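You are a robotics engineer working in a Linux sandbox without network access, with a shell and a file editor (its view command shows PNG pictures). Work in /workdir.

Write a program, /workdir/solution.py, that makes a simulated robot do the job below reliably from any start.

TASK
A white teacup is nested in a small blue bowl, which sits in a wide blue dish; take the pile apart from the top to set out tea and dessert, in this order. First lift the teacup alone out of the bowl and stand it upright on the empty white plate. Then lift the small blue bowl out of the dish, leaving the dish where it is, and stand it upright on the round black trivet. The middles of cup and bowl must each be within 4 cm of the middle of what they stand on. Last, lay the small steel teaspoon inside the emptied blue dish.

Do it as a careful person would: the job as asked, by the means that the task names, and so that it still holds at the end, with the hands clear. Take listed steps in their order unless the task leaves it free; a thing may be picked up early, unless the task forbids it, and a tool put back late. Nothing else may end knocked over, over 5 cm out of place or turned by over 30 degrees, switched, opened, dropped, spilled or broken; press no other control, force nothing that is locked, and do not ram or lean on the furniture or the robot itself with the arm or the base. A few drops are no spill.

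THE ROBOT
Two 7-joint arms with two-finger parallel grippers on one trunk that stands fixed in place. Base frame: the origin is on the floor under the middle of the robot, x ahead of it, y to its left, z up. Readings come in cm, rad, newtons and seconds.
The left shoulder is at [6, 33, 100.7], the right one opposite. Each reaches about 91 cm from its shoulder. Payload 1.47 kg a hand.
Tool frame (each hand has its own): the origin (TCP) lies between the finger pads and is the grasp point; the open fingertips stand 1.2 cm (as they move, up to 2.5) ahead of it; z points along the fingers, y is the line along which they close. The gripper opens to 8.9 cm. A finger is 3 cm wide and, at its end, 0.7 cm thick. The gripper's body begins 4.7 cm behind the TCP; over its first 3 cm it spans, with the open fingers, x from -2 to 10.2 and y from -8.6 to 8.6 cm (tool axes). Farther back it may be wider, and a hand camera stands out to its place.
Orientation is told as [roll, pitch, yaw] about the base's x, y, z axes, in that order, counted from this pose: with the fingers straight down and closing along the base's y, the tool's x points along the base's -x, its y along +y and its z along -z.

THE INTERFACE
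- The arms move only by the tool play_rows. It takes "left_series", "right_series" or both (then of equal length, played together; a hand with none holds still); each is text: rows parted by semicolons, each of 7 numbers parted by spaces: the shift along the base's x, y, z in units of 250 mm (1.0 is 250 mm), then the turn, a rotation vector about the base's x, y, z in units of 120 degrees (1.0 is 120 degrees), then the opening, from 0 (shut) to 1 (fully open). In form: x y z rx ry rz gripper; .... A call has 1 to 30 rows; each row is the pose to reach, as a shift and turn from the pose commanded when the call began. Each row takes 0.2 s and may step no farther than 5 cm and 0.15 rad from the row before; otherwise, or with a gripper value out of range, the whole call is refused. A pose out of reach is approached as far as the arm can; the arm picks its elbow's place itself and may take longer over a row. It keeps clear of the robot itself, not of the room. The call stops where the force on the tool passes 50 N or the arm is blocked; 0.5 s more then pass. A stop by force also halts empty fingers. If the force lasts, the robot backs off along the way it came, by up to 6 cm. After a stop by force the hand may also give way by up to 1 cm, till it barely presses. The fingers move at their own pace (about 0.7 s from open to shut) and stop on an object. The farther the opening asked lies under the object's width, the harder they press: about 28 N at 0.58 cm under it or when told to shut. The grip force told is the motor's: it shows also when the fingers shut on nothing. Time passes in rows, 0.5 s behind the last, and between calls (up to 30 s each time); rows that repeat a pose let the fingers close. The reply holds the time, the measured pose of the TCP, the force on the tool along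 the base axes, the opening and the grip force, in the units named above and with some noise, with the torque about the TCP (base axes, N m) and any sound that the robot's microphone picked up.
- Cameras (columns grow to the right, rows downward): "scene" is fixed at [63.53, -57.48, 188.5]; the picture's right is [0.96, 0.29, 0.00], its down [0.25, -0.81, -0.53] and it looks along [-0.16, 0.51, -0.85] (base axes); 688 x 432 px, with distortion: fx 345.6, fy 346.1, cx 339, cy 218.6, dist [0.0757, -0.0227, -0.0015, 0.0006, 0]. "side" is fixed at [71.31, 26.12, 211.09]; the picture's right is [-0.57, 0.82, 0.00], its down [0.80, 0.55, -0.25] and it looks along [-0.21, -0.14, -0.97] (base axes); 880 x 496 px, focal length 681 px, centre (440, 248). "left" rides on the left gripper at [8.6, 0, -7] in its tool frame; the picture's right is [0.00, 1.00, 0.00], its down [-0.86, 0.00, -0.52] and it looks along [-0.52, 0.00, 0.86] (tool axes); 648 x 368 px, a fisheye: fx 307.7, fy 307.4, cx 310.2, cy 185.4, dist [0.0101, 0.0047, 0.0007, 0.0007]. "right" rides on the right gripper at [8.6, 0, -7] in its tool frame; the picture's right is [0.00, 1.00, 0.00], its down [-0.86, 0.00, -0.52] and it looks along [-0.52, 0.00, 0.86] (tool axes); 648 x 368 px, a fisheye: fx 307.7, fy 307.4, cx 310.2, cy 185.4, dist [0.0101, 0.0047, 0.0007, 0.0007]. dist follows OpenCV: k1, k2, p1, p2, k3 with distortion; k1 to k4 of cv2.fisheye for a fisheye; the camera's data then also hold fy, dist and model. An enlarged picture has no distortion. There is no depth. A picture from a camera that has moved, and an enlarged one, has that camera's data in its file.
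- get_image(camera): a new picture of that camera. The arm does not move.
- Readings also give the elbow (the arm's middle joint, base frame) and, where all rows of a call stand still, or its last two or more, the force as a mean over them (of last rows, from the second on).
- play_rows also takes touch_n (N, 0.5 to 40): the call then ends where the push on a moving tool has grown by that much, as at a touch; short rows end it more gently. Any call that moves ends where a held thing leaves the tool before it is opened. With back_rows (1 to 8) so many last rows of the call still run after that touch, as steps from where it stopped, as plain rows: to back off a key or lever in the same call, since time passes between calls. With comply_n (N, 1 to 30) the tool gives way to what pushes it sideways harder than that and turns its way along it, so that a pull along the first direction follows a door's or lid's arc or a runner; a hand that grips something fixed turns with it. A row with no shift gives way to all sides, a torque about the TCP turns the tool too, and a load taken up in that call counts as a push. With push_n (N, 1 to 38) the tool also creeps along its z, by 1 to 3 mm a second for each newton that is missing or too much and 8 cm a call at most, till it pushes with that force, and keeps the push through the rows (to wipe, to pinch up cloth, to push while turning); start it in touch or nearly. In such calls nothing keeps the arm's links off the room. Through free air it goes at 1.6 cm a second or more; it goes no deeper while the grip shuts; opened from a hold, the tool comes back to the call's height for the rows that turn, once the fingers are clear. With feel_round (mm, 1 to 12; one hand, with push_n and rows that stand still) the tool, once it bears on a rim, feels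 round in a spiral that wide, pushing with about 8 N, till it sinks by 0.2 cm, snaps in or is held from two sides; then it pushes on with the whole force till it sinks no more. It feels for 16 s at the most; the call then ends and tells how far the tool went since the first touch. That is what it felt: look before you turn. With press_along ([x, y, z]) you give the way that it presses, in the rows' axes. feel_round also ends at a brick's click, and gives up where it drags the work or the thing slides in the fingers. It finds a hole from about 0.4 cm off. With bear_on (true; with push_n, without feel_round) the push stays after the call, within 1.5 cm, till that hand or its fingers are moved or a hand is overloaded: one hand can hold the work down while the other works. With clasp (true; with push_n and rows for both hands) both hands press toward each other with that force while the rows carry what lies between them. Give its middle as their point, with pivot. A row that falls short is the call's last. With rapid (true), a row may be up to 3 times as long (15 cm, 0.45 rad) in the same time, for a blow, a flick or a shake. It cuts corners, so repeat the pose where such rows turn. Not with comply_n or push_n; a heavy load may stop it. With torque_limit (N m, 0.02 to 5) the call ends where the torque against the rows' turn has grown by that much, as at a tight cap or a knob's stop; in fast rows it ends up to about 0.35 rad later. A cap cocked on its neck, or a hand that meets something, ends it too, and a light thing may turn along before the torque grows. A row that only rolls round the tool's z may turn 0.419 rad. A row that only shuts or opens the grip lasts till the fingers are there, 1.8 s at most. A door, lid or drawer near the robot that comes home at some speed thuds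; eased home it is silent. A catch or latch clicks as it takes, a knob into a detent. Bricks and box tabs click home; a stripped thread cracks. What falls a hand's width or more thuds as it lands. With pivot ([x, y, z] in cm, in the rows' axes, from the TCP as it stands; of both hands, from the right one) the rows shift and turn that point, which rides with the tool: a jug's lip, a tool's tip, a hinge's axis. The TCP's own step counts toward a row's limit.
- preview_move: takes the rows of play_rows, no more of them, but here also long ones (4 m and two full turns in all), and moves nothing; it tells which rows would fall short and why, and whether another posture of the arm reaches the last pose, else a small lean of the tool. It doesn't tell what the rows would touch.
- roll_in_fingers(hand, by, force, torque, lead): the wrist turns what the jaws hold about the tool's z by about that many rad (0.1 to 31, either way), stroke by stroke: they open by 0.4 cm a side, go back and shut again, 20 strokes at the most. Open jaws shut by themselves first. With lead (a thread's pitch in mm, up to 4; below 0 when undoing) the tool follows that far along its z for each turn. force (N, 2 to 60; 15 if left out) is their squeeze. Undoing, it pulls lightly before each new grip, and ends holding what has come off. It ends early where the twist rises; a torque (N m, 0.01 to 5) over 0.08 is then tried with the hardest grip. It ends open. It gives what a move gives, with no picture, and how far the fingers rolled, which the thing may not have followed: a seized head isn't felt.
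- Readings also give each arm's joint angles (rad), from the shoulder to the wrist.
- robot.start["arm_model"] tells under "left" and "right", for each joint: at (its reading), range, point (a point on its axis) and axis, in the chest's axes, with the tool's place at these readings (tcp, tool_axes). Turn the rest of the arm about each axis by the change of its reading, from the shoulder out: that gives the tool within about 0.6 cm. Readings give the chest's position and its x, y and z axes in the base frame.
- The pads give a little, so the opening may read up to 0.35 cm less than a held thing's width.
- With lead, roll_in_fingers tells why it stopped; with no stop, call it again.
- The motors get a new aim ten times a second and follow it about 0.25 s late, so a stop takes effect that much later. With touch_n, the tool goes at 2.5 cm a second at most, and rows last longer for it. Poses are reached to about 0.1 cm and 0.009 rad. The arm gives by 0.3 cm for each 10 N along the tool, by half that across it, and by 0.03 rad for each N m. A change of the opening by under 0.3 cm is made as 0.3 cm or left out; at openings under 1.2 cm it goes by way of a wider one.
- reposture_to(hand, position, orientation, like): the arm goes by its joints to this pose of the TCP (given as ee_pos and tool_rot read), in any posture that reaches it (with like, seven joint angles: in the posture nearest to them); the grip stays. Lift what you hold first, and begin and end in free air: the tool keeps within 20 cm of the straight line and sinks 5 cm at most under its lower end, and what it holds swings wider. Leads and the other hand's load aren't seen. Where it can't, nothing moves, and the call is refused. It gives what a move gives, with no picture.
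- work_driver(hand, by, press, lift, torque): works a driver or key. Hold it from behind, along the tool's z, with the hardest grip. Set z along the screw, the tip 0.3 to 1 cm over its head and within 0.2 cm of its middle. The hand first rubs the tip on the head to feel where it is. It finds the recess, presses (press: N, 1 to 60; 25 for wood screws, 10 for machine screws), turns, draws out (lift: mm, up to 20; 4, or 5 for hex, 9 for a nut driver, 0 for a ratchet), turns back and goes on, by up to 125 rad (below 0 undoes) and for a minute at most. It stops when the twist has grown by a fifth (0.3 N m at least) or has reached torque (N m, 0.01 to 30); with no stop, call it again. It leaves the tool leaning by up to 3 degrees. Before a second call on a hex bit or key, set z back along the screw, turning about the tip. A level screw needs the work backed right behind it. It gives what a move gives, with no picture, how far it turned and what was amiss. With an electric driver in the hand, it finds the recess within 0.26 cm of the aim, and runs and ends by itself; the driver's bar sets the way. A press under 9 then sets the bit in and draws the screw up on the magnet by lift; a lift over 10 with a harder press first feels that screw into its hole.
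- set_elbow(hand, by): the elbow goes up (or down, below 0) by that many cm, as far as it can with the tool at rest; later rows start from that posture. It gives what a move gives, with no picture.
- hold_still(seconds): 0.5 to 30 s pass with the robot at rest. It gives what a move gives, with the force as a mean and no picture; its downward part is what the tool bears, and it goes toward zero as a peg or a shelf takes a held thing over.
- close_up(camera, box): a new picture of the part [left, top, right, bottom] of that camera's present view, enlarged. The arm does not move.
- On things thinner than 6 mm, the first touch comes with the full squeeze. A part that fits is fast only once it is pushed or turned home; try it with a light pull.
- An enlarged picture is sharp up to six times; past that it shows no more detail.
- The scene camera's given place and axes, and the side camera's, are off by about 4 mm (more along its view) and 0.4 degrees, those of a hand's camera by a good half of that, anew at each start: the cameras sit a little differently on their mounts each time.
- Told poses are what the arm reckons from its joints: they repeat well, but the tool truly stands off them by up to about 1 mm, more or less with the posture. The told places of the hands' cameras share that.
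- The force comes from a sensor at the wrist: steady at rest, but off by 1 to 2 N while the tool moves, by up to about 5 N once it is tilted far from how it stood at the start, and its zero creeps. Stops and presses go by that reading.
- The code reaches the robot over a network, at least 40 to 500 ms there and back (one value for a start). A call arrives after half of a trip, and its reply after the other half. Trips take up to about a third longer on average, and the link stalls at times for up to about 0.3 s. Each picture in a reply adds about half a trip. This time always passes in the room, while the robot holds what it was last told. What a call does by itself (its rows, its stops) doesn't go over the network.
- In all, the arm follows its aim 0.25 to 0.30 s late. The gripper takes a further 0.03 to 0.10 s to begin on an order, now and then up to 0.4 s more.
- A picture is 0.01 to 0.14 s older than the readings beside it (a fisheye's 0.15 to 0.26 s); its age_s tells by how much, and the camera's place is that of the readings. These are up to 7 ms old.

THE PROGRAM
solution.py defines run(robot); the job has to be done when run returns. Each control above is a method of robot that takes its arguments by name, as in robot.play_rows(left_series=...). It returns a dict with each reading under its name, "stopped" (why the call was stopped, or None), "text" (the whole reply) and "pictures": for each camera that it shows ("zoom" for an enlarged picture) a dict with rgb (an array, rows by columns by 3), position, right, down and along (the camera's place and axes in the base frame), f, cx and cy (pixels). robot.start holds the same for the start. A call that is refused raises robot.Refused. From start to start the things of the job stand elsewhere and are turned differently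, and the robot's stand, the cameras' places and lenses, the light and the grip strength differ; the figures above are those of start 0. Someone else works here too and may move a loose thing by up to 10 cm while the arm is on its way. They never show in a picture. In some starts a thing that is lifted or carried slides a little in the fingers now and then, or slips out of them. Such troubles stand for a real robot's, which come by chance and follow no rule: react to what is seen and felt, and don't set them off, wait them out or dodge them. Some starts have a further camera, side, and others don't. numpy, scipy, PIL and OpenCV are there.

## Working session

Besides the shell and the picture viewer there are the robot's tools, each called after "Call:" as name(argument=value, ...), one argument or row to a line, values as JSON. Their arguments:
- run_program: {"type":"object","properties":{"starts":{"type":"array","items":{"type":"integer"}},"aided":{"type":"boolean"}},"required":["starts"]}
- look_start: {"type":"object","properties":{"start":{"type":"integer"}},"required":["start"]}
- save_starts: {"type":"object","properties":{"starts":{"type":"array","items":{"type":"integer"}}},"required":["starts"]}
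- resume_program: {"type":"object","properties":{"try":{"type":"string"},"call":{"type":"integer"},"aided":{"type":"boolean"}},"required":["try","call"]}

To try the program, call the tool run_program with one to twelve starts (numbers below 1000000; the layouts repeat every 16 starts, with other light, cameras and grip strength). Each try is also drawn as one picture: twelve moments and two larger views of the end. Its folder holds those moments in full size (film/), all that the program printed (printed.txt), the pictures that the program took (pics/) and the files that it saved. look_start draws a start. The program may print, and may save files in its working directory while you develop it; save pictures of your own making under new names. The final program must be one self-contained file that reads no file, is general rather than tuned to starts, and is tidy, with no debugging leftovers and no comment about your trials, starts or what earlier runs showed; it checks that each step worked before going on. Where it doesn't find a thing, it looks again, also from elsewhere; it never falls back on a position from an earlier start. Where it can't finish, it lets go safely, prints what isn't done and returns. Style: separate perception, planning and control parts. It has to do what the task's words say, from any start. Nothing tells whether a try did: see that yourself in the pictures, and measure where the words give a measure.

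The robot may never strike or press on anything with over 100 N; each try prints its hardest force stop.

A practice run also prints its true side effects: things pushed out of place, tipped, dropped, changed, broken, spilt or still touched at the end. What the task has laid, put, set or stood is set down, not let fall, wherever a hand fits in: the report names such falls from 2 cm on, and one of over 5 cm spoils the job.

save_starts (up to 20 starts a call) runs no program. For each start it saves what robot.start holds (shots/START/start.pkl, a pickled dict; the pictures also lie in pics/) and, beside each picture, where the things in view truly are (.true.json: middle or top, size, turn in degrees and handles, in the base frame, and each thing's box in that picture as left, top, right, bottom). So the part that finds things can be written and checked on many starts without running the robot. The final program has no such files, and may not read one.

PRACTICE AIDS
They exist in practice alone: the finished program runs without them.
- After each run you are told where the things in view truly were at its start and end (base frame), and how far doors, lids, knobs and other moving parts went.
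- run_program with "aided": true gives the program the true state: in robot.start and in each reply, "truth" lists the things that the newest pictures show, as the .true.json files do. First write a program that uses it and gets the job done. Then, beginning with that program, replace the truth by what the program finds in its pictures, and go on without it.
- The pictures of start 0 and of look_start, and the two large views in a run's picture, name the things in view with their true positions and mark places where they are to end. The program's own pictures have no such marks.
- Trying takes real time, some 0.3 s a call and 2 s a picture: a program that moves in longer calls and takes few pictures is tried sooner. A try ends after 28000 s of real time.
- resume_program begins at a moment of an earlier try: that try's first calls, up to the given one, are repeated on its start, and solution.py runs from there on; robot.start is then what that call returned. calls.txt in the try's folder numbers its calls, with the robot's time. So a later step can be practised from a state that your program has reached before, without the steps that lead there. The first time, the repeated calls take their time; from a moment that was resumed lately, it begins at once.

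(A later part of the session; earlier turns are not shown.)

Call:
run_program(
  starts=[16,17,18,19,20,21,22,23,24,25,26,27],
  aided=true,
)

```text
start 16: the program ran to its end; ended at 147 s after 85 calls; force stops 0; side effects: none; picture: runs/011_start16/film.png
truly, at the start (base frame, cm): teacup middle [54.0, 9.9, 95.1], turned -90.0 degrees; side plate middle [53.8, 51.0, 91.0], turned -48.0 degrees; rice bowl middle [54.0, 9.9, 93.3], turned -90.0 degrees; trivet middle [55.0, -18.9, 90.9], turned -27.0 degrees; teaspoon middle [61.7, -38.1, 90.7], turned -44.0 degrees; serving dish middle [54.0, 10.0, 92.2], turned -90.0 degrees
truly, at the end (base frame, cm): teacup middle [53.6, 49.3, 93.7], turned -98.0 degrees; side plate middle [53.8, 51.0, 91.0], turned -48.0 degrees; rice bowl middle [55.7, -18.7, 94.5], turned -90.0 degrees; trivet middle [55.0, -18.9, 90.9], turned -27.0 degrees; teaspoon middle [53.4, 10.0, 93.1], turned -24.0 degrees; serving dish middle [54.0, 10.0, 92.2], turned -90.0 degrees
truly, parts that move: left burner knob turns from 0 (shut) to 170 (open) degrees: 0 at the start, 0 to 0 on the way, 0 at the end; middle burner knob turns from 0 (shut) to 170 (open) degrees: 0 at the start, 0 to 0 on the way, 0 at the end; kitchen scale tare button slides from 0 (shut) to 2 (open) mm: -0 at the start, -0 to -0 on the way, -0 at the end; right burner knob turns from 0 (shut) to 170 (open) degrees: 0 at the start, 0 to 0 on the way, 0 at the end

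start 17: the program ran to its end; ended at 113 s after 85 calls; force stops 0; side effects: none; picture: runs/011_start17/film.png
truly, at the start (base frame, cm): teacup middle [64.0, 14.9, 95.1], turned -90.0 degrees; side plate middle [64.2, 59.6, 91.0], turned -30.0 degrees; rice bowl middle [64.0, 14.9, 93.3], turned -90.0 degrees; trivet middle [60.7, -9.3, 90.9], turned -81.0 degrees; teaspoon middle [68.1, -43.7, 90.7], turned -121.0 degrees; serving dish middle [64.0, 15.0, 92.2], turned -90.0 degrees
truly, at the end (base frame, cm): teacup middle [63.8, 59.3, 93.7], turned -87.0 degrees; side plate middle [64.2, 59.6, 91.0], turned -30.0 degrees; rice bowl middle [61.0, -9.3, 94.5], turned -91.0 degrees; trivet middle [60.7, -9.3, 90.9], turned -81.0 degrees; teaspoon middle [65.3, 15.8, 92.8], turned -145.0 degrees; serving dish middle [64.0, 15.0, 92.2], turned -90.0 degrees
truly, parts that move: left burner knob turns from 0 (shut) to 170 (open) degrees: 0 at the start, 0 to 0 on the way, 0 at the end; middle burner knob turns from 0 (shut) to 170 (open) degrees: 0 at the start, 0 to 0 on the way, 0 at the end; kitchen scale tare button slides from 0 (shut) to 2 (open) mm: -0 at the start, -0 to -0 on the way, -0 at the end; right burner knob turns from 0 (shut) to 170 (open) degrees: 0 at the start, 0 to 0 on the way, 0 at the end

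start 18: the program ran to its end; ended at 100 s after 80 calls; force stops 0; side effects: none; picture: runs/011_start18/film.png
truly, at the start (base frame, cm): teacup middle [59.0, 4.9, 95.1], turned -90.0 degrees; side plate middle [56.8, 53.9, 91.0], turned 53.0 degrees; rice bowl middle [59.0, 4.9, 93.3], turned -90.0 degrees; trivet middle [60.6, -21.6, 90.9], turned -177.0 degrees; teaspoon middle [56.7, -38.6, 90.7], turned -33.0 degrees; serving dish middle [59.0, 5.0, 92.2], turned -90.0 degrees
truly, at the end (base frame, cm): teacup middle [56.9, 52.4, 93.7], turned -94.0 degrees; side plate middle [56.8, 53.9, 91.0], turned 53.0 degrees; rice bowl middle [60.8, -21.4, 94.5], turned -95.0 degrees; trivet middle [60.6, -21.6, 90.9], turned -177.0 degrees; teaspoon middle [59.3, 4.7, 93.1], turned -13.0 degrees; serving dish middle [59.0, 5.0, 92.2], turned -90.0 degrees
truly, parts that move: left burner knob turns from 0 (shut) to 170 (open) degrees: 0 at the start, 0 to 0 on the way, 0 at the end; middle burner knob turns from 0 (shut) to 170 (open) degrees: 0 at the start, 0 to 0 on the way, 0 at the end; kitchen scale tare button slides from 0 (shut) to 2 (open) mm: -0 at the start, -0 to -0 on the way, -0 at the end; right burner knob turns from 0 (shut) to 170 (open) degrees: 0 at the start, 0 to 0 on the way, 0 at the end

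start 19: the program ran to its end; ended at 119 s after 81 calls; force stops 0; side effects: none; picture: runs/011_start19/film.png
truly, at the start (base frame, cm): teacup middle [59.0, 14.9, 95.1], turned -90.0 degrees; side plate middle [52.7, 44.7, 91.0], turned -178.0 degrees; rice bowl middle [59.0, 14.9, 93.3], turned -90.0 degrees; trivet middle [61.1, -10.5, 90.9], turned -97.0 degrees; teaspoon middle [60.6, -30.2, 90.7], turned 15.0 degrees; serving dish middle [59.0, 15.0, 92.2], turned -90.0 degrees
truly, at the end (base frame, cm): teacup middle [52.4, 43.7, 93.7], turned -95.0 degrees; side plate middle [52.7, 44.7, 91.0], turned -178.0 degrees; rice bowl middle [60.7, -10.3, 94.5], turned -99.0 degrees; trivet middle [61.1, -10.5, 90.9], turned -97.0 degrees; teaspoon middle [58.2, 14.5, 92.9], turned 30.0 degrees; serving dish middle [59.0, 15.0, 92.2], turned -90.0 degrees
truly, parts that move: left burner knob turns from 0 (shut) to 170 (open) degrees: 0 at the start, 0 to 0 on the way, 0 at the end; middle burner knob turns from 0 (shut) to 170 (open) degrees: 0 at the start, 0 to 0 on the way, 0 at the end; kitchen scale tare button slides from 0 (shut) to 2 (open) mm: -0 at the start, -0 to -0 on the way, -0 at the end; right burner knob turns from 0 (shut) to 170 (open) degrees: 0 at the start, 0 to 0 on the way, 0 at the end; left pan cupboard door turns from 0 (shut) to 108 (open) degrees: 0 at the start, 0 to 0 on the way, 0 at the end

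start 20: the program ran to its end; ended at 114 s after 79 calls; force stops 0; side effects: none; picture: runs/011_start20/film.png
truly, at the start (base frame, cm): teacup middle [54.0, 9.9, 95.1], turned -90.0 degrees; side plate middle [54.8, 53.2, 91.0], turned -164.0 degrees; rice bowl middle [54.0, 9.9, 93.3], turned -90.0 degrees; trivet middle [49.8, -25.5, 90.9], turned 1.0 degrees; teaspoon middle [59.9, -42.7, 90.7], turned -42.0 degrees; serving dish middle [54.0, 10.0, 92.2], turned -90.0 degrees; left burner knob middle [72.7, -13.0, 91.7], turned to 0.0 degrees (shut 0.0, open 170.0)
truly, at the end (base frame, cm): teacup middle [55.4, 51.5, 93.7], turned -94.0 degrees; side plate middle [54.8, 53.2, 91.0], turned -164.0 degrees; rice bowl middle [50.6, -25.6, 94.5], turned -90.0 degrees; trivet middle [49.8, -25.5, 90.9], turned 1.0 degrees; teaspoon middle [53.7, 9.8, 93.1], turned -22.0 degrees; serving dish middle [54.0, 10.0, 92.2], turned -90.0 degrees
truly, parts that move: left burner knob turns from 0 (shut) to 170 (open) degrees: 0 at the start, 0 to 0 on the way, 0 at the end; middle burner knob turns from 0 (shut) to 170 (open) degrees: 0 at the start, 0 to 0 on the way, 0 at the end; kitchen scale tare button slides from 0 (shut) to 2 (open) mm: -0 at the start, -0 to -0 on the way, -0 at the end; right burner knob turns from 0 (shut) to 170 (open) degrees: 0 at the start, 0 to 0 on the way, 0 at the end

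start 21: the program ran to its end; ended at 126 s after 97 calls; force stops 0; side effects: none; picture: runs/011_start21/film.png
truly, at the start (base frame, cm): teacup middle [59.0, 9.9, 95.1], turned -90.0 degrees; side plate middle [55.1, 50.6, 91.0], turned -14.0 degrees; rice bowl middle [59.0, 9.9, 93.3], turned -90.0 degrees; trivet middle [52.9, -16.5, 90.9], turned -9.0 degrees; teaspoon middle [50.4, -42.3, 90.7], turned 159.0 degrees; serving dish middle [59.0, 10.0, 92.2], turned -90.0 degrees
truly, at the end (base frame, cm): teacup middle [55.5, 49.2, 93.7], turned -101.0 degrees; side plate middle [55.1, 50.6, 91.0], turned -14.0 degrees; rice bowl middle [53.6, -16.6, 94.5], turned -104.0 degrees; trivet middle [52.9, -16.5, 90.9], turned -9.0 degrees; teaspoon middle [58.8, 9.7, 93.1], turned 178.0 degrees; serving dish middle [59.0, 10.0, 92.2], turned -90.0 degrees
truly, parts that move: left burner knob turns from 0 (shut) to 170 (open) degrees: 0 at the start, 0 to 0 on the way, 0 at the end; middle burner knob turns from 0 (shut) to 170 (open) degrees: 0 at the start, 0 to 0 on the way, 0 at the end; kitchen scale tare button slides from 0 (shut) to 2 (open) mm: -0 at the start, -0 to -0 on the way, -0 at the end; right burner knob turns from 0 (shut) to 170 (open) degrees: 0 at the start, 0 to 0 on the way, 0 at the end
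stand the teacup on the plate: a finger met the rim

start 22: the program ran to its end; ended at 122 s after 92 calls; force stops 0; side effects: none; picture: runs/011_start22/film.png
truly, at the start (base frame, cm): teacup middle [54.0, 4.9, 95.1], turned -90.0 degrees; side plate middle [51.7, 33.8, 91.0], turned -108.0 degrees; rice bowl middle [54.0, 4.9, 93.3], turned -90.0 degrees; trivet middle [49.3, -20.6, 90.9], turned -178.0 degrees; teaspoon middle [52.1, -39.3, 90.7], turned 128.0 degrees; serving dish middle [54.0, 5.0, 92.2], turned -90.0 degrees
truly, at the end (base frame, cm): teacup middle [51.8, 32.2, 93.7], turned -89.0 degrees; side plate middle [51.7, 33.8, 91.0], turned -108.0 degrees; rice bowl middle [49.5, -20.6, 94.5], turned -90.0 degrees; trivet middle [49.3, -20.6, 90.9], turned -178.0 degrees; teaspoon middle [54.1, 5.0, 93.1], turned 121.0 degrees; serving dish middle [54.0, 5.0, 92.2], turned -90.0 degrees
truly, parts that move: left burner knob turns from 0 (shut) to 170 (open) degrees: 0 at the start, 0 to 0 on the way, 0 at the end; middle burner knob turns from 0 (shut) to 170 (open) degrees: 0 at the start, 0 to 0 on the way, 0 at the end; kitchen scale tare button slides from 0 (shut) to 2 (open) mm: -0 at the start, -0 to -0 on the way, -0 at the end; right burner knob turns from 0 (shut) to 170 (open) degrees: 0 at the start, 0 to 0 on the way, 0 at the end
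lay the teaspoon in the dish: spoon moved

start 23: the program ran to its end; ended at 133 s after 83 calls; force stops 0; side effects: none; picture: runs/011_start23/film.png
truly, at the start (base frame, cm): teacup middle [54.0, 9.9, 95.1], turned -90.0 degrees; side plate middle [54.0, 56.3, 91.0], turned -90.0 degrees; rice bowl middle [54.0, 9.9, 93.3], turned -90.0 degrees; trivet middle [50.1, -22.4, 90.9], turned -68.0 degrees; teaspoon middle [56.8, -46.8, 90.7], turned 94.0 degrees; serving dish middle [54.0, 10.0, 92.2], turned -90.0 degrees
truly, at the end (base frame, cm): teacup middle [54.6, 54.6, 93.7], turned -91.0 degrees; side plate middle [54.0, 56.3, 91.0], turned -90.0 degrees; rice bowl middle [50.5, -22.9, 94.5], turned -69.0 degrees; trivet middle [50.1, -22.4, 90.9], turned -68.0 degrees; teaspoon middle [54.0, 9.9, 93.1], turned 93.0 degrees; serving dish middle [54.0, 10.0, 92.2], turned -90.0 degrees
truly, parts that move: left burner knob turns from 0 (shut) to 170 (open) degrees: 0 at the start, 0 to 0 on the way, 0 at the end; middle burner knob turns from 0 (shut) to 170 (open) degrees: 0 at the start, 0 to 0 on the way, 0 at the end; kitchen scale tare button slides from 0 (shut) to 2 (open) mm: -0 at the start, -0 to -0 on the way, -0 at the end; right burner knob turns from 0 (shut) to 170 (open) degrees: 0 at the start, 0 to 0 on the way, 0 at the end

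start 24: the program ran to its end; ended at 113 s after 92 calls; force stops 0; side effects: none; picture: runs/011_start24/film.png
truly, at the start (base frame, cm): teacup middle [64.0, 4.9, 95.1], turned -90.0 degrees; side plate middle [66.2, 33.8, 91.0], turned 3.0 degrees; rice bowl middle [64.0, 4.9, 93.3], turned -90.0 degrees; trivet middle [67.8, -27.7, 90.9], turned 21.0 degrees; teaspoon middle [65.6, -49.7, 90.7], turned 72.0 degrees; serving dish middle [64.0, 5.0, 92.2], turned -90.0 degrees
truly, at the end (base frame, cm): teacup middle [66.5, 33.0, 93.7], turned -92.0 degrees; side plate middle [66.2, 33.8, 91.0], turned 3.0 degrees; rice bowl middle [68.1, -27.8, 94.5], turned -92.0 degrees; trivet middle [67.8, -27.7, 90.9], turned 21.0 degrees; teaspoon middle [62.9, 3.9, 92.8], turned 35.0 degrees; serving dish middle [64.0, 5.0, 92.2], turned -90.0 degrees
truly, parts that move: left burner knob turns from 0 (shut) to 170 (open) degrees: 0 at the start, 0 to 0 on the way, 0 at the end; middle burner knob turns from 0 (shut) to 170 (open) degrees: 0 at the start, 0 to 0 on the way, 0 at the end; kitchen scale tare button slides from 0 (shut) to 2 (open) mm: -0 at the start, -0 to -0 on the way, -0 at the end; right burner knob turns from 0 (shut) to 170 (open) degrees: 0 at the start, 0 to 0 on the way, 0 at the end; left pan cupboard door turns from 0 (shut) to 108 (open) degrees: 0 at the start, 0 to 0 on the way, 0 at the end
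lay the teaspoon in the dish: spoon moved

start 25: the program ran to its end; ended at 183 s after 120 calls; force stops 0; side effects: none; picture: runs/011_start25/film.png
truly, at the start (base frame, cm): teacup middle [64.0, 4.9, 95.1], turned -90.0 degrees; side plate middle [61.1, 34.9, 91.0], turned 168.0 degrees; rice bowl middle [64.0, 4.9, 93.3], turned -90.0 degrees; trivet middle [60.6, -20.0, 90.9], turned 174.0 degrees; teaspoon middle [70.1, -37.1, 90.7], turned -160.0 degrees; serving dish middle [64.0, 5.0, 92.2], turned -90.0 degrees
truly, at the end (base frame, cm): teacup middle [60.9, 33.0, 93.7], turned -94.0 degrees; side plate middle [61.1, 34.9, 91.0], turned 168.0 degrees; rice bowl middle [60.3, -19.9, 94.5], turned -99.0 degrees; trivet middle [60.6, -20.0, 90.9], turned 174.0 degrees; teaspoon middle [63.7, 4.8, 93.1], turned -157.0 degrees; serving dish middle [64.0, 5.0, 92.2], turned -90.0 degrees
truly, parts that move: left burner knob turns from 0 (shut) to 170 (open) degrees: 0 at the start, 0 to 0 on the way, 0 at the end; middle burner knob turns from 0 (shut) to 170 (open) degrees: 0 at the start, 0 to 0 on the way, 0 at the end; kitchen scale tare button slides from 0 (shut) to 2 (open) mm: -0 at the start, -0 to -0 on the way, -0 at the end; right burner knob turns from 0 (shut) to 170 (open) degrees: 0 at the start, 0 to 0 on the way, 0 at the end
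lay the teaspoon in the dish: it slipped out of the fingers
lay the teaspoon in the dish: it slipped out of the fingers

start 26: the program ran to its end; ended at 110 s after 80 calls; force stops 0; side effects: none; picture: runs/011_start26/film.png
truly, at the start (base frame, cm): teacup middle [59.0, 9.9, 95.1], turned -90.0 degrees; side plate middle [54.8, 55.6, 91.0], turned -88.0 degrees; rice bowl middle [59.0, 9.9, 93.3], turned -90.0 degrees; trivet middle [61.1, -15.7, 90.9], turned -14.0 degrees; teaspoon middle [58.6, -48.9, 90.7], turned -139.0 degrees; serving dish middle [59.0, 10.0, 92.2], turned -90.0 degrees
truly, at the end (base frame, cm): teacup middle [55.1, 53.6, 93.7], turned -91.0 degrees; side plate middle [54.8, 55.6, 91.0], turned -88.0 degrees; rice bowl middle [61.0, -16.0, 94.5], turned -93.0 degrees; trivet middle [61.1, -15.7, 90.9], turned -14.0 degrees; teaspoon middle [60.1, 10.9, 92.9], turned -139.0 degrees; serving dish middle [59.0, 10.0, 92.2], turned -90.0 degrees
truly, parts that move: left burner knob turns from 0 (shut) to 170 (open) degrees: 0 at the start, 0 to 0 on the way, 0 at the end; middle burner knob turns from 0 (shut) to 170 (open) degrees: 0 at the start, 0 to 0 on the way, 0 at the end; kitchen scale tare button slides from 0 (shut) to 2 (open) mm: -0 at the start, -0 to -0 on the way, -0 at the end; right burner knob turns from 0 (shut) to 170 (open) degrees: 0 at the start, 0 to 0 on the way, 0 at the end; left pan cupboard door turns from 0 (shut) to 108 (open) degrees: 0 at the start, 0 to 0 on the way, 0 at the end

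start 27: the program ran to its end; ended at 114 s after 80 calls; force stops 0; side effects: none; picture: runs/011_start27/film.png
truly, at the start (base frame, cm): teacup middle [64.0, 9.9, 95.1], turned -90.0 degrees; side plate middle [63.5, 45.7, 91.0], turned 153.0 degrees; rice bowl middle [64.0, 9.9, 93.3], turned -90.0 degrees; trivet middle [62.4, -17.3, 90.9], turned -93.0 degrees; teaspoon middle [56.7, -49.0, 90.7], turned 28.0 degrees; serving dish middle [64.0, 10.0, 92.2], turned -90.0 degrees
truly, at the end (base frame, cm): teacup middle [63.4, 44.5, 93.7], turned -91.0 degrees; side plate middle [63.5, 45.7, 91.0], turned 153.0 degrees; rice bowl middle [62.5, -17.1, 94.5], turned -91.0 degrees; trivet middle [62.4, -17.3, 90.9], turned -93.0 degrees; teaspoon middle [64.0, 9.7, 93.1], turned 28.0 degrees; serving dish middle [64.0, 10.0, 92.2], turned -90.0 degrees
truly, parts that move: left burner knob turns from 0 (shut) to 170 (open) degrees: 0 at the start, 0 to 0 on the way, 0 at the end; middle burner knob turns from 0 (shut) to 170 (open) degrees: 0 at the start, 0 to 0 on the way, 0 at the end; kitchen scale tare button slides from 0 (shut) to 2 (open) mm: -0 at the start, -0 to -0 on the way, -0 at the end; right burner knob turns from 0 (shut) to 170 (open) degrees: 0 at the start, 0 to 0 on the way, 0 at the end; left pan cupboard door turns from 0 (shut) to 108 (open) degrees: 0 at the start, 0 to 0 on the way, 0 at the end
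```

```bash
cd /workdir; grep -v VIEW runs/011_start21/log.txt | cut -c1-200 | sed -n 14,60p; echo ......; sed -n '/Done: stand the small/,$p' runs/011_start25/log.txt | cut -c1-200
```

```text
5 l t 7.3 [54.8, 11.1, 114.8] [-12.0, -2.0, 57.0] F [-0.2, -0.1, 0.2] w 8.89 elb [12.0, 30.0, 130.0] j7 -1.724 
6 get_image {'camera': 'left'}
   SEE hand dish dof 3 [58.6, 9.7, 90.4] score 0.98 tilt 0 dist 29 err [-0.41, -0.28, 0.4] cpu 0.1
   SEE room plate dof 2 [55.4, 50.7, 90.4] score 1.00 tilt 0 dist 146 err [0.26, 0.14, 0.4] cpu 0.1
   SEE room trivet dof 2 [53.6, -15.8, 90.4] score 1.00 tilt 0 dist 94 err [0.69, 0.67, 0.4] cpu 0.1
PRINT Done: find the crockery
8 l t 8.9 [56.1, 11.8, 111.9] [-12.0, -2.0, 56.0] F [-0.2, -0.1, 0.2] w 8.89 elb [12.0, 30.0, 130.0] j7 -1.782 
9 get_image {'camera': 'left'}
   SEE hand teacup dof 5 [58.7, 10.8, 92.3] score 1.00 tilt 1 dist 22 err [-0.28, -0.4, 0.38] cpu 0.2
10 get_image {'camera': 'scene'}
11 get_image {'camera': 'side'}
   SEE room plate dof 2 [55.4, 50.8, 90.4] score 0.99 tilt 0 dist 146 err [0.26, 0.15, 0.4] cpu 0.1
   SEE hand small bowl dof 2 [58.6, 9.6, 91.0] score 0.54 tilt 0 dist 24 err [-0.43, -0.34, 0.4] cpu 0.1
   HANDLE -90 true -90.0
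   PLAN left at [-2.9, -3.1, 5.9] lean 10 yaw 137 turn 0 cost 0.74 cpu 0.2
13 l t 13.8 [55.1, 7.1, 103.0] [-10.0, 0.0, 137.0] F [0.0, 0.1, 0.0] w 2.09 elb [15.0, 26.0, 128.0] j7 -0.19 
14 get_image {'camera': 'left'}
   SEE hand teacup dof 5 [59.4, 10.4, 92.5] score 0.99 tilt 1 dist 15 err [0.43, -0.83, 0.52] cpu 0.2
15 l t 15.4 [56.0, 6.9, 103.0] [-10.0, -0.0, 137.0] F [-0.5, 0.0, 0.1] w 2.09 elb [16.0, 25.0, 128.0] j7 -0.195 
16 get_image {'camera': 'left'}
   SEE hand teacup dof 5 [59.4, 10.4, 92.4] score 0.97 tilt 1 dist 16 err [0.44, -0.78, 0.45] cpu 0.2
17 l t 17.1 [56.1, 7.0, 101.9] [-10.0, -0.0, 137.0] F [-0.4, -0.1, 0.1] w 2.09 elb [16.0, 25.0, 128.0] j7 -0.199 
18 l t 19.0 [56.3, 7.2, 100.4] [-10.0, -0.0, 137.0] F [-0.5, 0.1, 0.7] w 2.09 elb [16.0, 25.0, 127.0] j7 -0.211 TOUCH
19 l t 20.2 [56.3, 7.2, 100.4] [-10.0, 0.0, 137.0] F [-0.4, 0.4, 0.6] w 2.09 elb [16.0, 25.0, 127.0] j7 -0.208 TOUCH
20 l t 21.6 [55.9, 6.9, 103.0] [-10.0, 0.0, 137.0] F [-0.5, 0.0, 0.0] w 2.09 elb [16.0, 25.0, 128.0] j7 -0.208 
PRINT stand the teacup on the plate: a finger met the rim
22 l t 23.3 [58.0, 11.3, 112.3] [0.0, 0.0, 137.0] F [-0.3, -0.3, 0.4] w 8.89 elb [20.0, 26.0, 126.0] j7 -0.419 
23 get_image {'camera': 'left'}
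   SEE hand teacup dof 5 [59.5, 10.4, 92.7] score 1.00 tilt 2 dist 22 err [0.51, -0.82, 0.71] cpu 0.2
24 get_image {'camera': 'scene'}
25 get_image {'camera': 'side'}
   SEE room plate dof 2 [55.4, 50.7, 90.4] score 1.00 tilt 0 dist 146 err [0.26, 0.14, 0.4] cpu 0.1
   SEE hand small bowl NONE
   HANDLE -90 true -90.0
   PLAN left at [-3.6, -2.2, 5.9] lean 10 yaw 122 turn 0 cost 0.05 cpu 0.2
27 l t 26.3 [55.2, 7.9, 103.2] [-10.0, -0.0, 122.0] F [-0.3, 0.1, 0.0] w 2.05 elb [15.0, 27.0, 128.0] j7 -0.461 
28 get_image {'camera': 'left'}
   SEE hand teacup dof 5 [59.3, 10.5, 92.4] score 0.94 tilt 1 dist 16 err [0.31, -0.72, 0.4] cpu 0.3
29 l t 28.0 [55.2, 8.0, 101.9] [-10.0, 0.0, 122.0] F [-0.3, 0.0, 0.1] w 2.05 elb [15.0, 27.0, 129.0] j7 -0.459 
30 l t 30.8 [55.7, 8.4, 98.2] [-10.0, -0.0, 122.0] F [-0.4, -0.1, 0.2] w 2.05 elb [15.0, 26.0, 128.0] j7 -0.466 
31 l t 32.2 [55.7, 8.4, 98.2] [-10.0, -0.0, 122.0] F [0.2, 0.4, 0.4] w 0.64 elb [15.0, 26.0, 128.0] j7 -0.466 
       TRUE teacup [59.2, 9.2, 95.2] yaw -98.0 tilt 5 [91.5, 98.8]
       TRUE rice bowl [59.4, 9.2, 93.3] yaw -110.0 tilt 0 [90.6, 95.9]
32 l t 37.3 [51.7, 48.5, 99.9] [-10.0, 0.0, 122.0] F [-0.3, -0.2, -1.6] w 0.64 elb [7.0, 36.0, 130.0] j7 -1.215 
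       TRUE teacup [55.3, 49.4, 96.9] yaw -98.0 tilt 6 [93.2, 100.6]
33 get_image {'camera': 'left'}
   SEE hand plate dof 2 [55.3, 50.0, 90.4] score 0.75 tilt 0 dist 17 err [0.16, -0.63, 0.4] cpu 0.0
......
PRINT Done: stand the small bowl on the trivet
56 get_image {'camera': 'scene'}
   VIEW 21 room
57 get_image {'camera': 'side'}
   VIEW 22 room
59 r t 93.2 [60.8, -38.9, 119.1] [-4.0, 11.0, 155.0] F [-0.1, 0.2, 0.1] w 8.87 elb [16.0, -31.0, 128.0] j7 0.232 
60 get_image {'camera': 'right'}
   VIEW 23 far
62 r t 96.3 [65.6, -37.1, 105.8] [-4.0, 11.0, 156.0] F [-0.1, 0.1, 0.0] w 8.87 elb [19.0, -29.0, 127.0] j7 0.195 
63 get_image {'camera': 'right'}
   VIEW 24 near
   PLAN right at [-0.1, -0.0, 3.0] lean 18 yaw -160 turn 0 cost 1.25 cpu 0.0
65 r t 100.9 [70.0, -37.2, 97.0] [0.0, 18.0, -160.0] F [0.2, 0.1, 0.4] w 2.55 elb [22.0, -30.0, 125.0] j7 -0.724 
66 get_image {'camera': 'right'}
   VIEW 25 last
67 r t 103.2 [70.0, -37.1, 94.5] [0.0, 18.0, -160.0] F [0.1, -0.1, 0.3] w 2.55 elb [23.0, -30.0, 125.0] j7 -0.745 
68 r t 105.5 [70.1, -37.1, 92.9] [0.0, 18.0, -160.0] F [-0.2, 0.2, 0.9] w 2.58 elb [23.0, -30.0, 125.0] j7 -0.763 TOUCH
69 r t 106.9 [70.1, -37.1, 92.9] [0.0, 18.0, -160.0] F [-0.3, 0.2, 0.9] w 2.58 elb [23.0, -30.0, 125.0] j7 -0.763 TOUCH
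70 r t 108.5 [70.0, -37.1, 93.1] [0.0, 18.0, -160.0] F [0.1, 0.1, 0.1] w 2.55 elb [23.0, -30.0, 125.0] j7 -0.759 
71 r t 110.2 [70.0, -37.1, 93.1] [0.0, 18.0, -160.0] F [0.1, 0.1, 0.1] w 0.65 elb [23.0, -30.0, 125.0] j7 -0.759 
72 r t 112.4 [68.7, -29.2, 102.1] [-0.0, 18.0, -160.0] F [0.2, 0.1, 0.1] w 0.0 elb [19.0, -29.0, 127.0] j7 -0.515 stopped in row 7 (right hand): the held thing left the tool; the commanded pose is now
       TRUE teaspoon [72.9, -33.2, 91.0] yaw -156.0 tilt 4 [89.8, 92.1]
73 r t 114.3 [68.8, -29.2, 102.0] [-0.0, 18.0, -160.0] F [0.0, -0.1, 0.4] w 2.58 elb [19.0, -29.0, 127.0] j7 -0.517 
74 r t 116.3 [67.6, -29.7, 105.9] [-0.0, 18.0, -160.0] F [0.2, 0.3, 0.3] w 2.58 elb [18.0, -30.0, 128.0] j7 -0.49 
PRINT lay the teaspoon in the dish: it slipped out of the fingers
75 get_image {'camera': 'scene'}
   VIEW 26 room
76 get_image {'camera': 'side'}
   VIEW 27 room
78 r t 119.7 [70.3, -33.7, 106.2] [4.0, 12.0, -160.0] F [0.1, 0.1, 0.3] w 8.87 elb [23.0, -29.0, 125.0] j7 -0.503 
79 get_image {'camera': 'right'}
   VIEW 28 near
   PLAN right at [-0.1, -0.0, 3.0] lean 18 yaw -156 turn 0 cost 0.95 cpu 0.0
81 r t 123.0 [72.7, -33.2, 97.3] [0.0, 18.0, -156.0] F [0.1, 0.0, 0.3] w 2.55 elb [24.0, -30.0, 124.0] j7 -0.693 
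82 get_image {'camera': 'right'}
   VIEW 29 last
83 r t 125.4 [72.8, -33.2, 94.8] [0.0, 18.0, -156.0] F [-0.1, 0.1, 0.5] w 2.55 elb [25.0, -29.0, 124.0] j7 -0.716 
84 r t 127.8 [72.8, -33.2, 92.9] [0.0, 18.0, -156.0] F [-0.3, 0.1, 1.2] w 2.55 elb [25.0, -29.0, 123.0] j7 -0.756 TOUCH
85 r t 129.3 [72.9, -33.2, 92.9] [0.0, 18.0, -156.0] F [-0.1, 0.1, 1.4] w 2.55 elb [25.0, -29.0, 123.0] j7 -0.749 TOUCH
86 r t 130.9 [72.9, -33.2, 93.1] [0.0, 18.0, -156.0] F [0.1, -0.1, 0.4] w 2.55 elb [25.0, -29.0, 123.0] j7 -0.747 
87 r t 132.6 [72.8, -33.2, 93.0] [0.0, 18.0, -156.0] F [0.0, 0.1, 0.4] w 0.68 elb [25.0, -29.0, 123.0] j7 -0.747 
88 r t 134.3 [72.0, -30.0, 100.3] [0.0, 18.0, -156.0] F [-0.1, 0.2, 0.2] w 0.0 elb [23.0, -29.0, 125.0] j7 -0.616 stopped in row 5 (right hand): the held thing left the tool; the commanded pose is now
       TRUE teaspoon [73.3, -33.1, 91.0] yaw -156.0 tilt 3 [89.9, 92.1]
89 r t 136.1 [72.0, -30.0, 100.3] [0.0, 18.0, -156.0] F [0.1, 0.1, 0.2] w 2.58 elb [23.0, -29.0, 125.0] j7 -0.616 
90 r t 138.0 [70.8, -30.5, 104.1] [0.0, 18.0, -156.0] F [0.0, 0.0, 0.1] w 2.58 elb [22.0, -29.0, 126.0] j7 -0.597 
PRINT lay the teaspoon in the dish: it slipped out of the fingers
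91 get_image {'camera': 'scene'}
   VIEW 30 room
92 get_image {'camera': 'side'}
   VIEW 31 room
94 r t 141.6 [68.4, -34.4, 106.2] [4.0, 12.0, -160.0] F [0.1, 0.1, 0.2] w 8.87 elb [21.0, -30.0, 126.0] j7 -0.485 
95 get_image {'camera': 'right'}
   VIEW 32 near
   PLAN right at [-0.1, -0.0, 3.0] lean 18 yaw -156 turn 0 cost 0.95 cpu 0.0
97 r t 145.1 [73.2, -33.2, 97.3] [0.0, 18.0, -156.0] F [0.0, 0.1, 0.3] w 2.55 elb [25.0, -30.0, 124.0] j7 -0.686 
98 get_image {'camera': 'right'}
   VIEW 33 last
99 r t 147.5 [73.1, -33.2, 94.8] [0.0, 18.0, -156.0] F [-0.2, 0.0, 0.5] w 2.55 elb [25.0, -29.0, 123.0] j7 -0.717 
100 r t 149.9 [73.3, -33.1, 92.9] [0.0, 18.0, -156.0] F [0.1, 0.3, 0.8] w 2.55 elb [26.0, -29.0, 123.0] j7 -0.74 TOUCH
101 r t 151.4 [73.2, -33.1, 92.9] [0.0, 18.0, -156.0] F [-0.3, 0.3, 0.9] w 2.55 elb [26.0, -29.0, 123.0] j7 -0.74 TOUCH
102 r t 153.0 [73.3, -33.1, 93.1] [0.0, 18.0, -156.0] F [0.1, 0.1, 0.2] w 2.55 elb [25.0, -29.0, 123.0] j7 -0.738 
103 r t 154.9 [73.3, -33.1, 93.1] [0.0, 18.0, -156.0] F [0.2, 0.0, 0.2] w 0.68 elb [25.0, -29.0, 123.0] j7 -0.738 
104 r t 160.1 [63.5, 4.7, 99.2] [0.0, 18.0, -156.0] F [0.1, 0.0, -0.1] w 0.68 elb [20.0, -19.0, 123.0] j7 0.079 
       TRUE teaspoon [63.6, 4.8, 97.1] yaw -157.0 tilt 3 [96.0, 98.2]
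105 get_image {'camera': 'right'}
   VIEW 34 
   SEE hand dish dof 2 [64.1, 5.2, 90.7] score 0.57 tilt 0 dist 15 err [0.14, 0.19, 0.67] cpu 0.0
106 r t 163.8 [63.6, 4.7, 95.9] [0.0, 18.0, -156.0] F [0.1, 0.2, -0.1] w 0.68 elb [20.0, -19.0, 123.0] j7 0.077 TOUCH
       TRUE teaspoon [63.8, 4.8, 93.8] yaw -157.0 tilt 5 [92.5, 95.2]
107 r t 165.5 [63.5, 4.7, 95.4] [0.0, 18.0, -156.0] F [0.1, -0.1, -0.1] w 0.68 elb [20.0, -19.0, 123.0] j7 0.077 TOUCH
       TRUE teaspoon [63.7, 4.7, 93.4] yaw -157.0 tilt 1 [92.7, 94.2]
108 r t 167.2 [63.6, 4.7, 95.1] [0.0, 19.0, -156.0] F [0.6, 0.1, 0.6] w 0.68 elb [20.0, -19.0, 123.0] j7 0.077 TOUCH
       TRUE teaspoon [63.8, 4.8, 93.1] yaw -157.0 tilt 1 [92.3, 93.9]
109 r t 168.7 [63.5, 4.7, 95.1] [-0.0, 18.0, -156.0] F [-0.2, -0.1, 0.9] w 0.68 elb [20.0, -19.0, 123.0] j7 0.077 TOUCH
110 get_image {'camera': 'right'}
   VIEW 35 
   SEE hand dish NONE
111 get_image {'camera': 'scene'}
   VIEW 36 
112 get_image {'camera': 'side'}
   VIEW 37 
   SEE room dish dof 2 [63.7, 4.7, 90.7] score 0.87 tilt 0 dist 181 err [-0.27, -0.31, 0.67] cpu 0.0
113 r t 172.3 [63.5, 4.7, 95.1] [-0.0, 18.0, -156.0] F [0.2, 0.4, 0.3] w 2.58 elb [20.0, -19.0, 123.0] j7 0.077 
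114 r t 174.3 [62.4, 4.2, 98.9] [-0.0, 18.0, -156.0] F [0.1, 0.0, 0.3] w 2.58 elb [19.0, -20.0, 124.0] j7 0.093 
115 get_image {'camera': 'scene'}
   VIEW 38 room
116 get_image {'camera': 'side'}
   VIEW 39 room
118 r t 178.2 [60.5, 2.5, 108.3] [-0.0, 12.0, -147.0] F [-0.1, 0.4, 0.3] w 8.84 elb [20.0, -21.0, 124.0] j7 -0.084 
119 get_image {'camera': 'right'}
   VIEW 40 near
PRINT Done: lay the teaspoon in the dish
120 r t 182.6 [34.0, -33.0, 118.6] [0.0, -0.0, -90.0] F [-0.1, 0.3, -0.1] w 8.84 elb [-3.0, -44.0, 127.0] j7 -1.223 
```

```bash
cd /workdir && for s in 22 24; do echo == $s; sed -n '/Done: stand the small/,$p' runs/011_start$s/log.txt | cut -c1-170 | head -32; done
```

```text
== 22
PRINT Done: stand the small bowl on the trivet
52 get_image {'camera': 'scene'}
   VIEW 18 room
53 get_image {'camera': 'side'}
   VIEW 19 room
55 r t 74.3 [56.6, -36.3, 119.0] [-0.0, -0.0, -145.0] F [0.1, -0.2, 0.1] w 8.88 elb [18.0, -32.0, 128.0] j7 -0.735 
56 get_image {'camera': 'right'}
   VIEW 20 far
58 r t 76.7 [51.9, -39.4, 106.4] [-0.0, -0.0, -148.0] F [0.2, -0.3, 0.2] w 8.88 elb [10.0, -34.0, 130.0] j7 -0.684 
59 get_image {'camera': 'right'}
   VIEW 21 near
   PLAN right at [0.0, 0.0, 2.7] lean 0 yaw 128 turn 0 cost 0.18 cpu 0.1
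61 r t 81.4 [52.1, -39.3, 96.7] [0.0, 0.0, 128.0] F [0.1, -0.2, 0.3] w 2.56 elb [11.0, -34.0, 130.0] j7 0.777 
       TRUE teaspoon [50.7, -44.8, 90.7] yaw 121.0 tilt 3 [89.9, 91.5]
62 get_image {'camera': 'right'}
   VIEW 22 last
PRINT lay the teaspoon in the dish: spoon moved
63 get_image {'camera': 'scene'}
   VIEW 23 room
64 get_image {'camera': 'side'}
   VIEW 24 room
66 r t 84.7 [56.3, -40.1, 119.1] [0.0, 0.0, 134.0] F [0.0, -0.1, 0.1] w 8.88 elb [18.0, -33.0, 128.0] j7 0.581 
67 get_image {'camera': 'right'}
   VIEW 25 far
69 r t 87.1 [49.8, -43.2, 106.5] [-0.0, -0.0, 126.0] F [0.1, -0.3, 0.2] w 8.88 elb [8.0, -35.0, 130.0] j7 0.752 
70 get_image {'camera': 'right'}
   VIEW 26 near
   PLAN right at [0.0, 0.0, 2.7] lean 0 yaw 121 turn 0 cost 0.18 cpu 0.1
72 r t 89.6 [50.6, -44.9, 96.6] [-0.0, 0.0, 121.0] F [0.2, -0.2, 0.1] w 2.6 elb [10.0, -34.0, 130.0] j7 0.787 
73 get_image {'camera': 'right'}
   VIEW 27 last
74 r t 91.4 [50.7, -44.8, 94.2] [0.0, 0.0, 121.0] F [0.1, -0.3, 0.2] w 2.6 elb [11.0, -34.0, 130.0] j7 0.773 
== 24
PRINT Done: stand the small bowl on the trivet
52 get_image {'camera': 'scene'}
   VIEW 18 room
53 get_image {'camera': 'side'}
   VIEW 19 room
55 r t 68.7 [61.3, -38.8, 119.1] [-4.0, 11.0, 155.0] F [0.2, 0.1, -0.1] w 8.88 elb [17.0, -32.0, 128.0] j7 0.251 
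56 get_image {'camera': 'right'}
   VIEW 20 far
58 r t 71.0 [62.7, -47.3, 105.9] [-4.0, 11.0, 145.0] F [0.1, 0.1, 0.2] w 8.88 elb [17.0, -33.0, 128.0] j7 0.244 
59 get_image {'camera': 'right'}
   VIEW 21 near
   PLAN right at [-0.0, -0.1, 3.0] lean 18 yaw -108 turn 0 cost 0.81 cpu 0.1
61 r t 76.4 [65.5, -49.7, 97.0] [0.0, 18.0, -108.0] F [0.3, -0.1, 0.1] w 2.55 elb [25.0, -38.0, 123.0] j7 -1.815 
       TRUE teaspoon [57.0, -45.1, 90.7] yaw 41.0 tilt 13 [89.7, 91.8]
62 get_image {'camera': 'right'}
   VIEW 22 last
PRINT lay the teaspoon in the dish: spoon moved
63 get_image {'camera': 'scene'}
   VIEW 23 room
64 get_image {'camera': 'side'}
   VIEW 24 room
66 r t 79.5 [59.4, -34.6, 118.6] [12.0, 2.0, -105.0] F [0.4, -0.2, 0.0] w 8.88 elb [14.0, -33.0, 129.0] j7 -1.351 
67 get_image {'camera': 'right'}
   VIEW 25 far
69 r t 81.7 [57.8, -46.8, 106.4] [0.0, -0.0, -114.0] F [0.2, 0.0, 0.0] w 8.88 elb [17.0, -34.0, 128.0] j7 -1.47 
70 get_image {'camera': 'right'}
   VIEW 26 near
   PLAN right at [-0.1, -0.1, 3.0] lean 18 yaw -139 turn 0 cost 0.75 cpu 0.0
72 r t 84.9 [56.7, -45.0, 96.9] [-0.0, 18.0, -139.0] F [0.4, 0.1, -0.2] w 2.55 elb [13.0, -35.0, 130.0] j7 -1.258 
73 get_image {'camera': 'right'}
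   VIEW 27 last
74 r t 86.5 [56.8, -45.1, 94.5] [0.0, 18.0, -139.0] F [0.3, -0.2, 0.3] w 2.55 elb [14.0, -35.0, 129.0] j7 -1.288 
```

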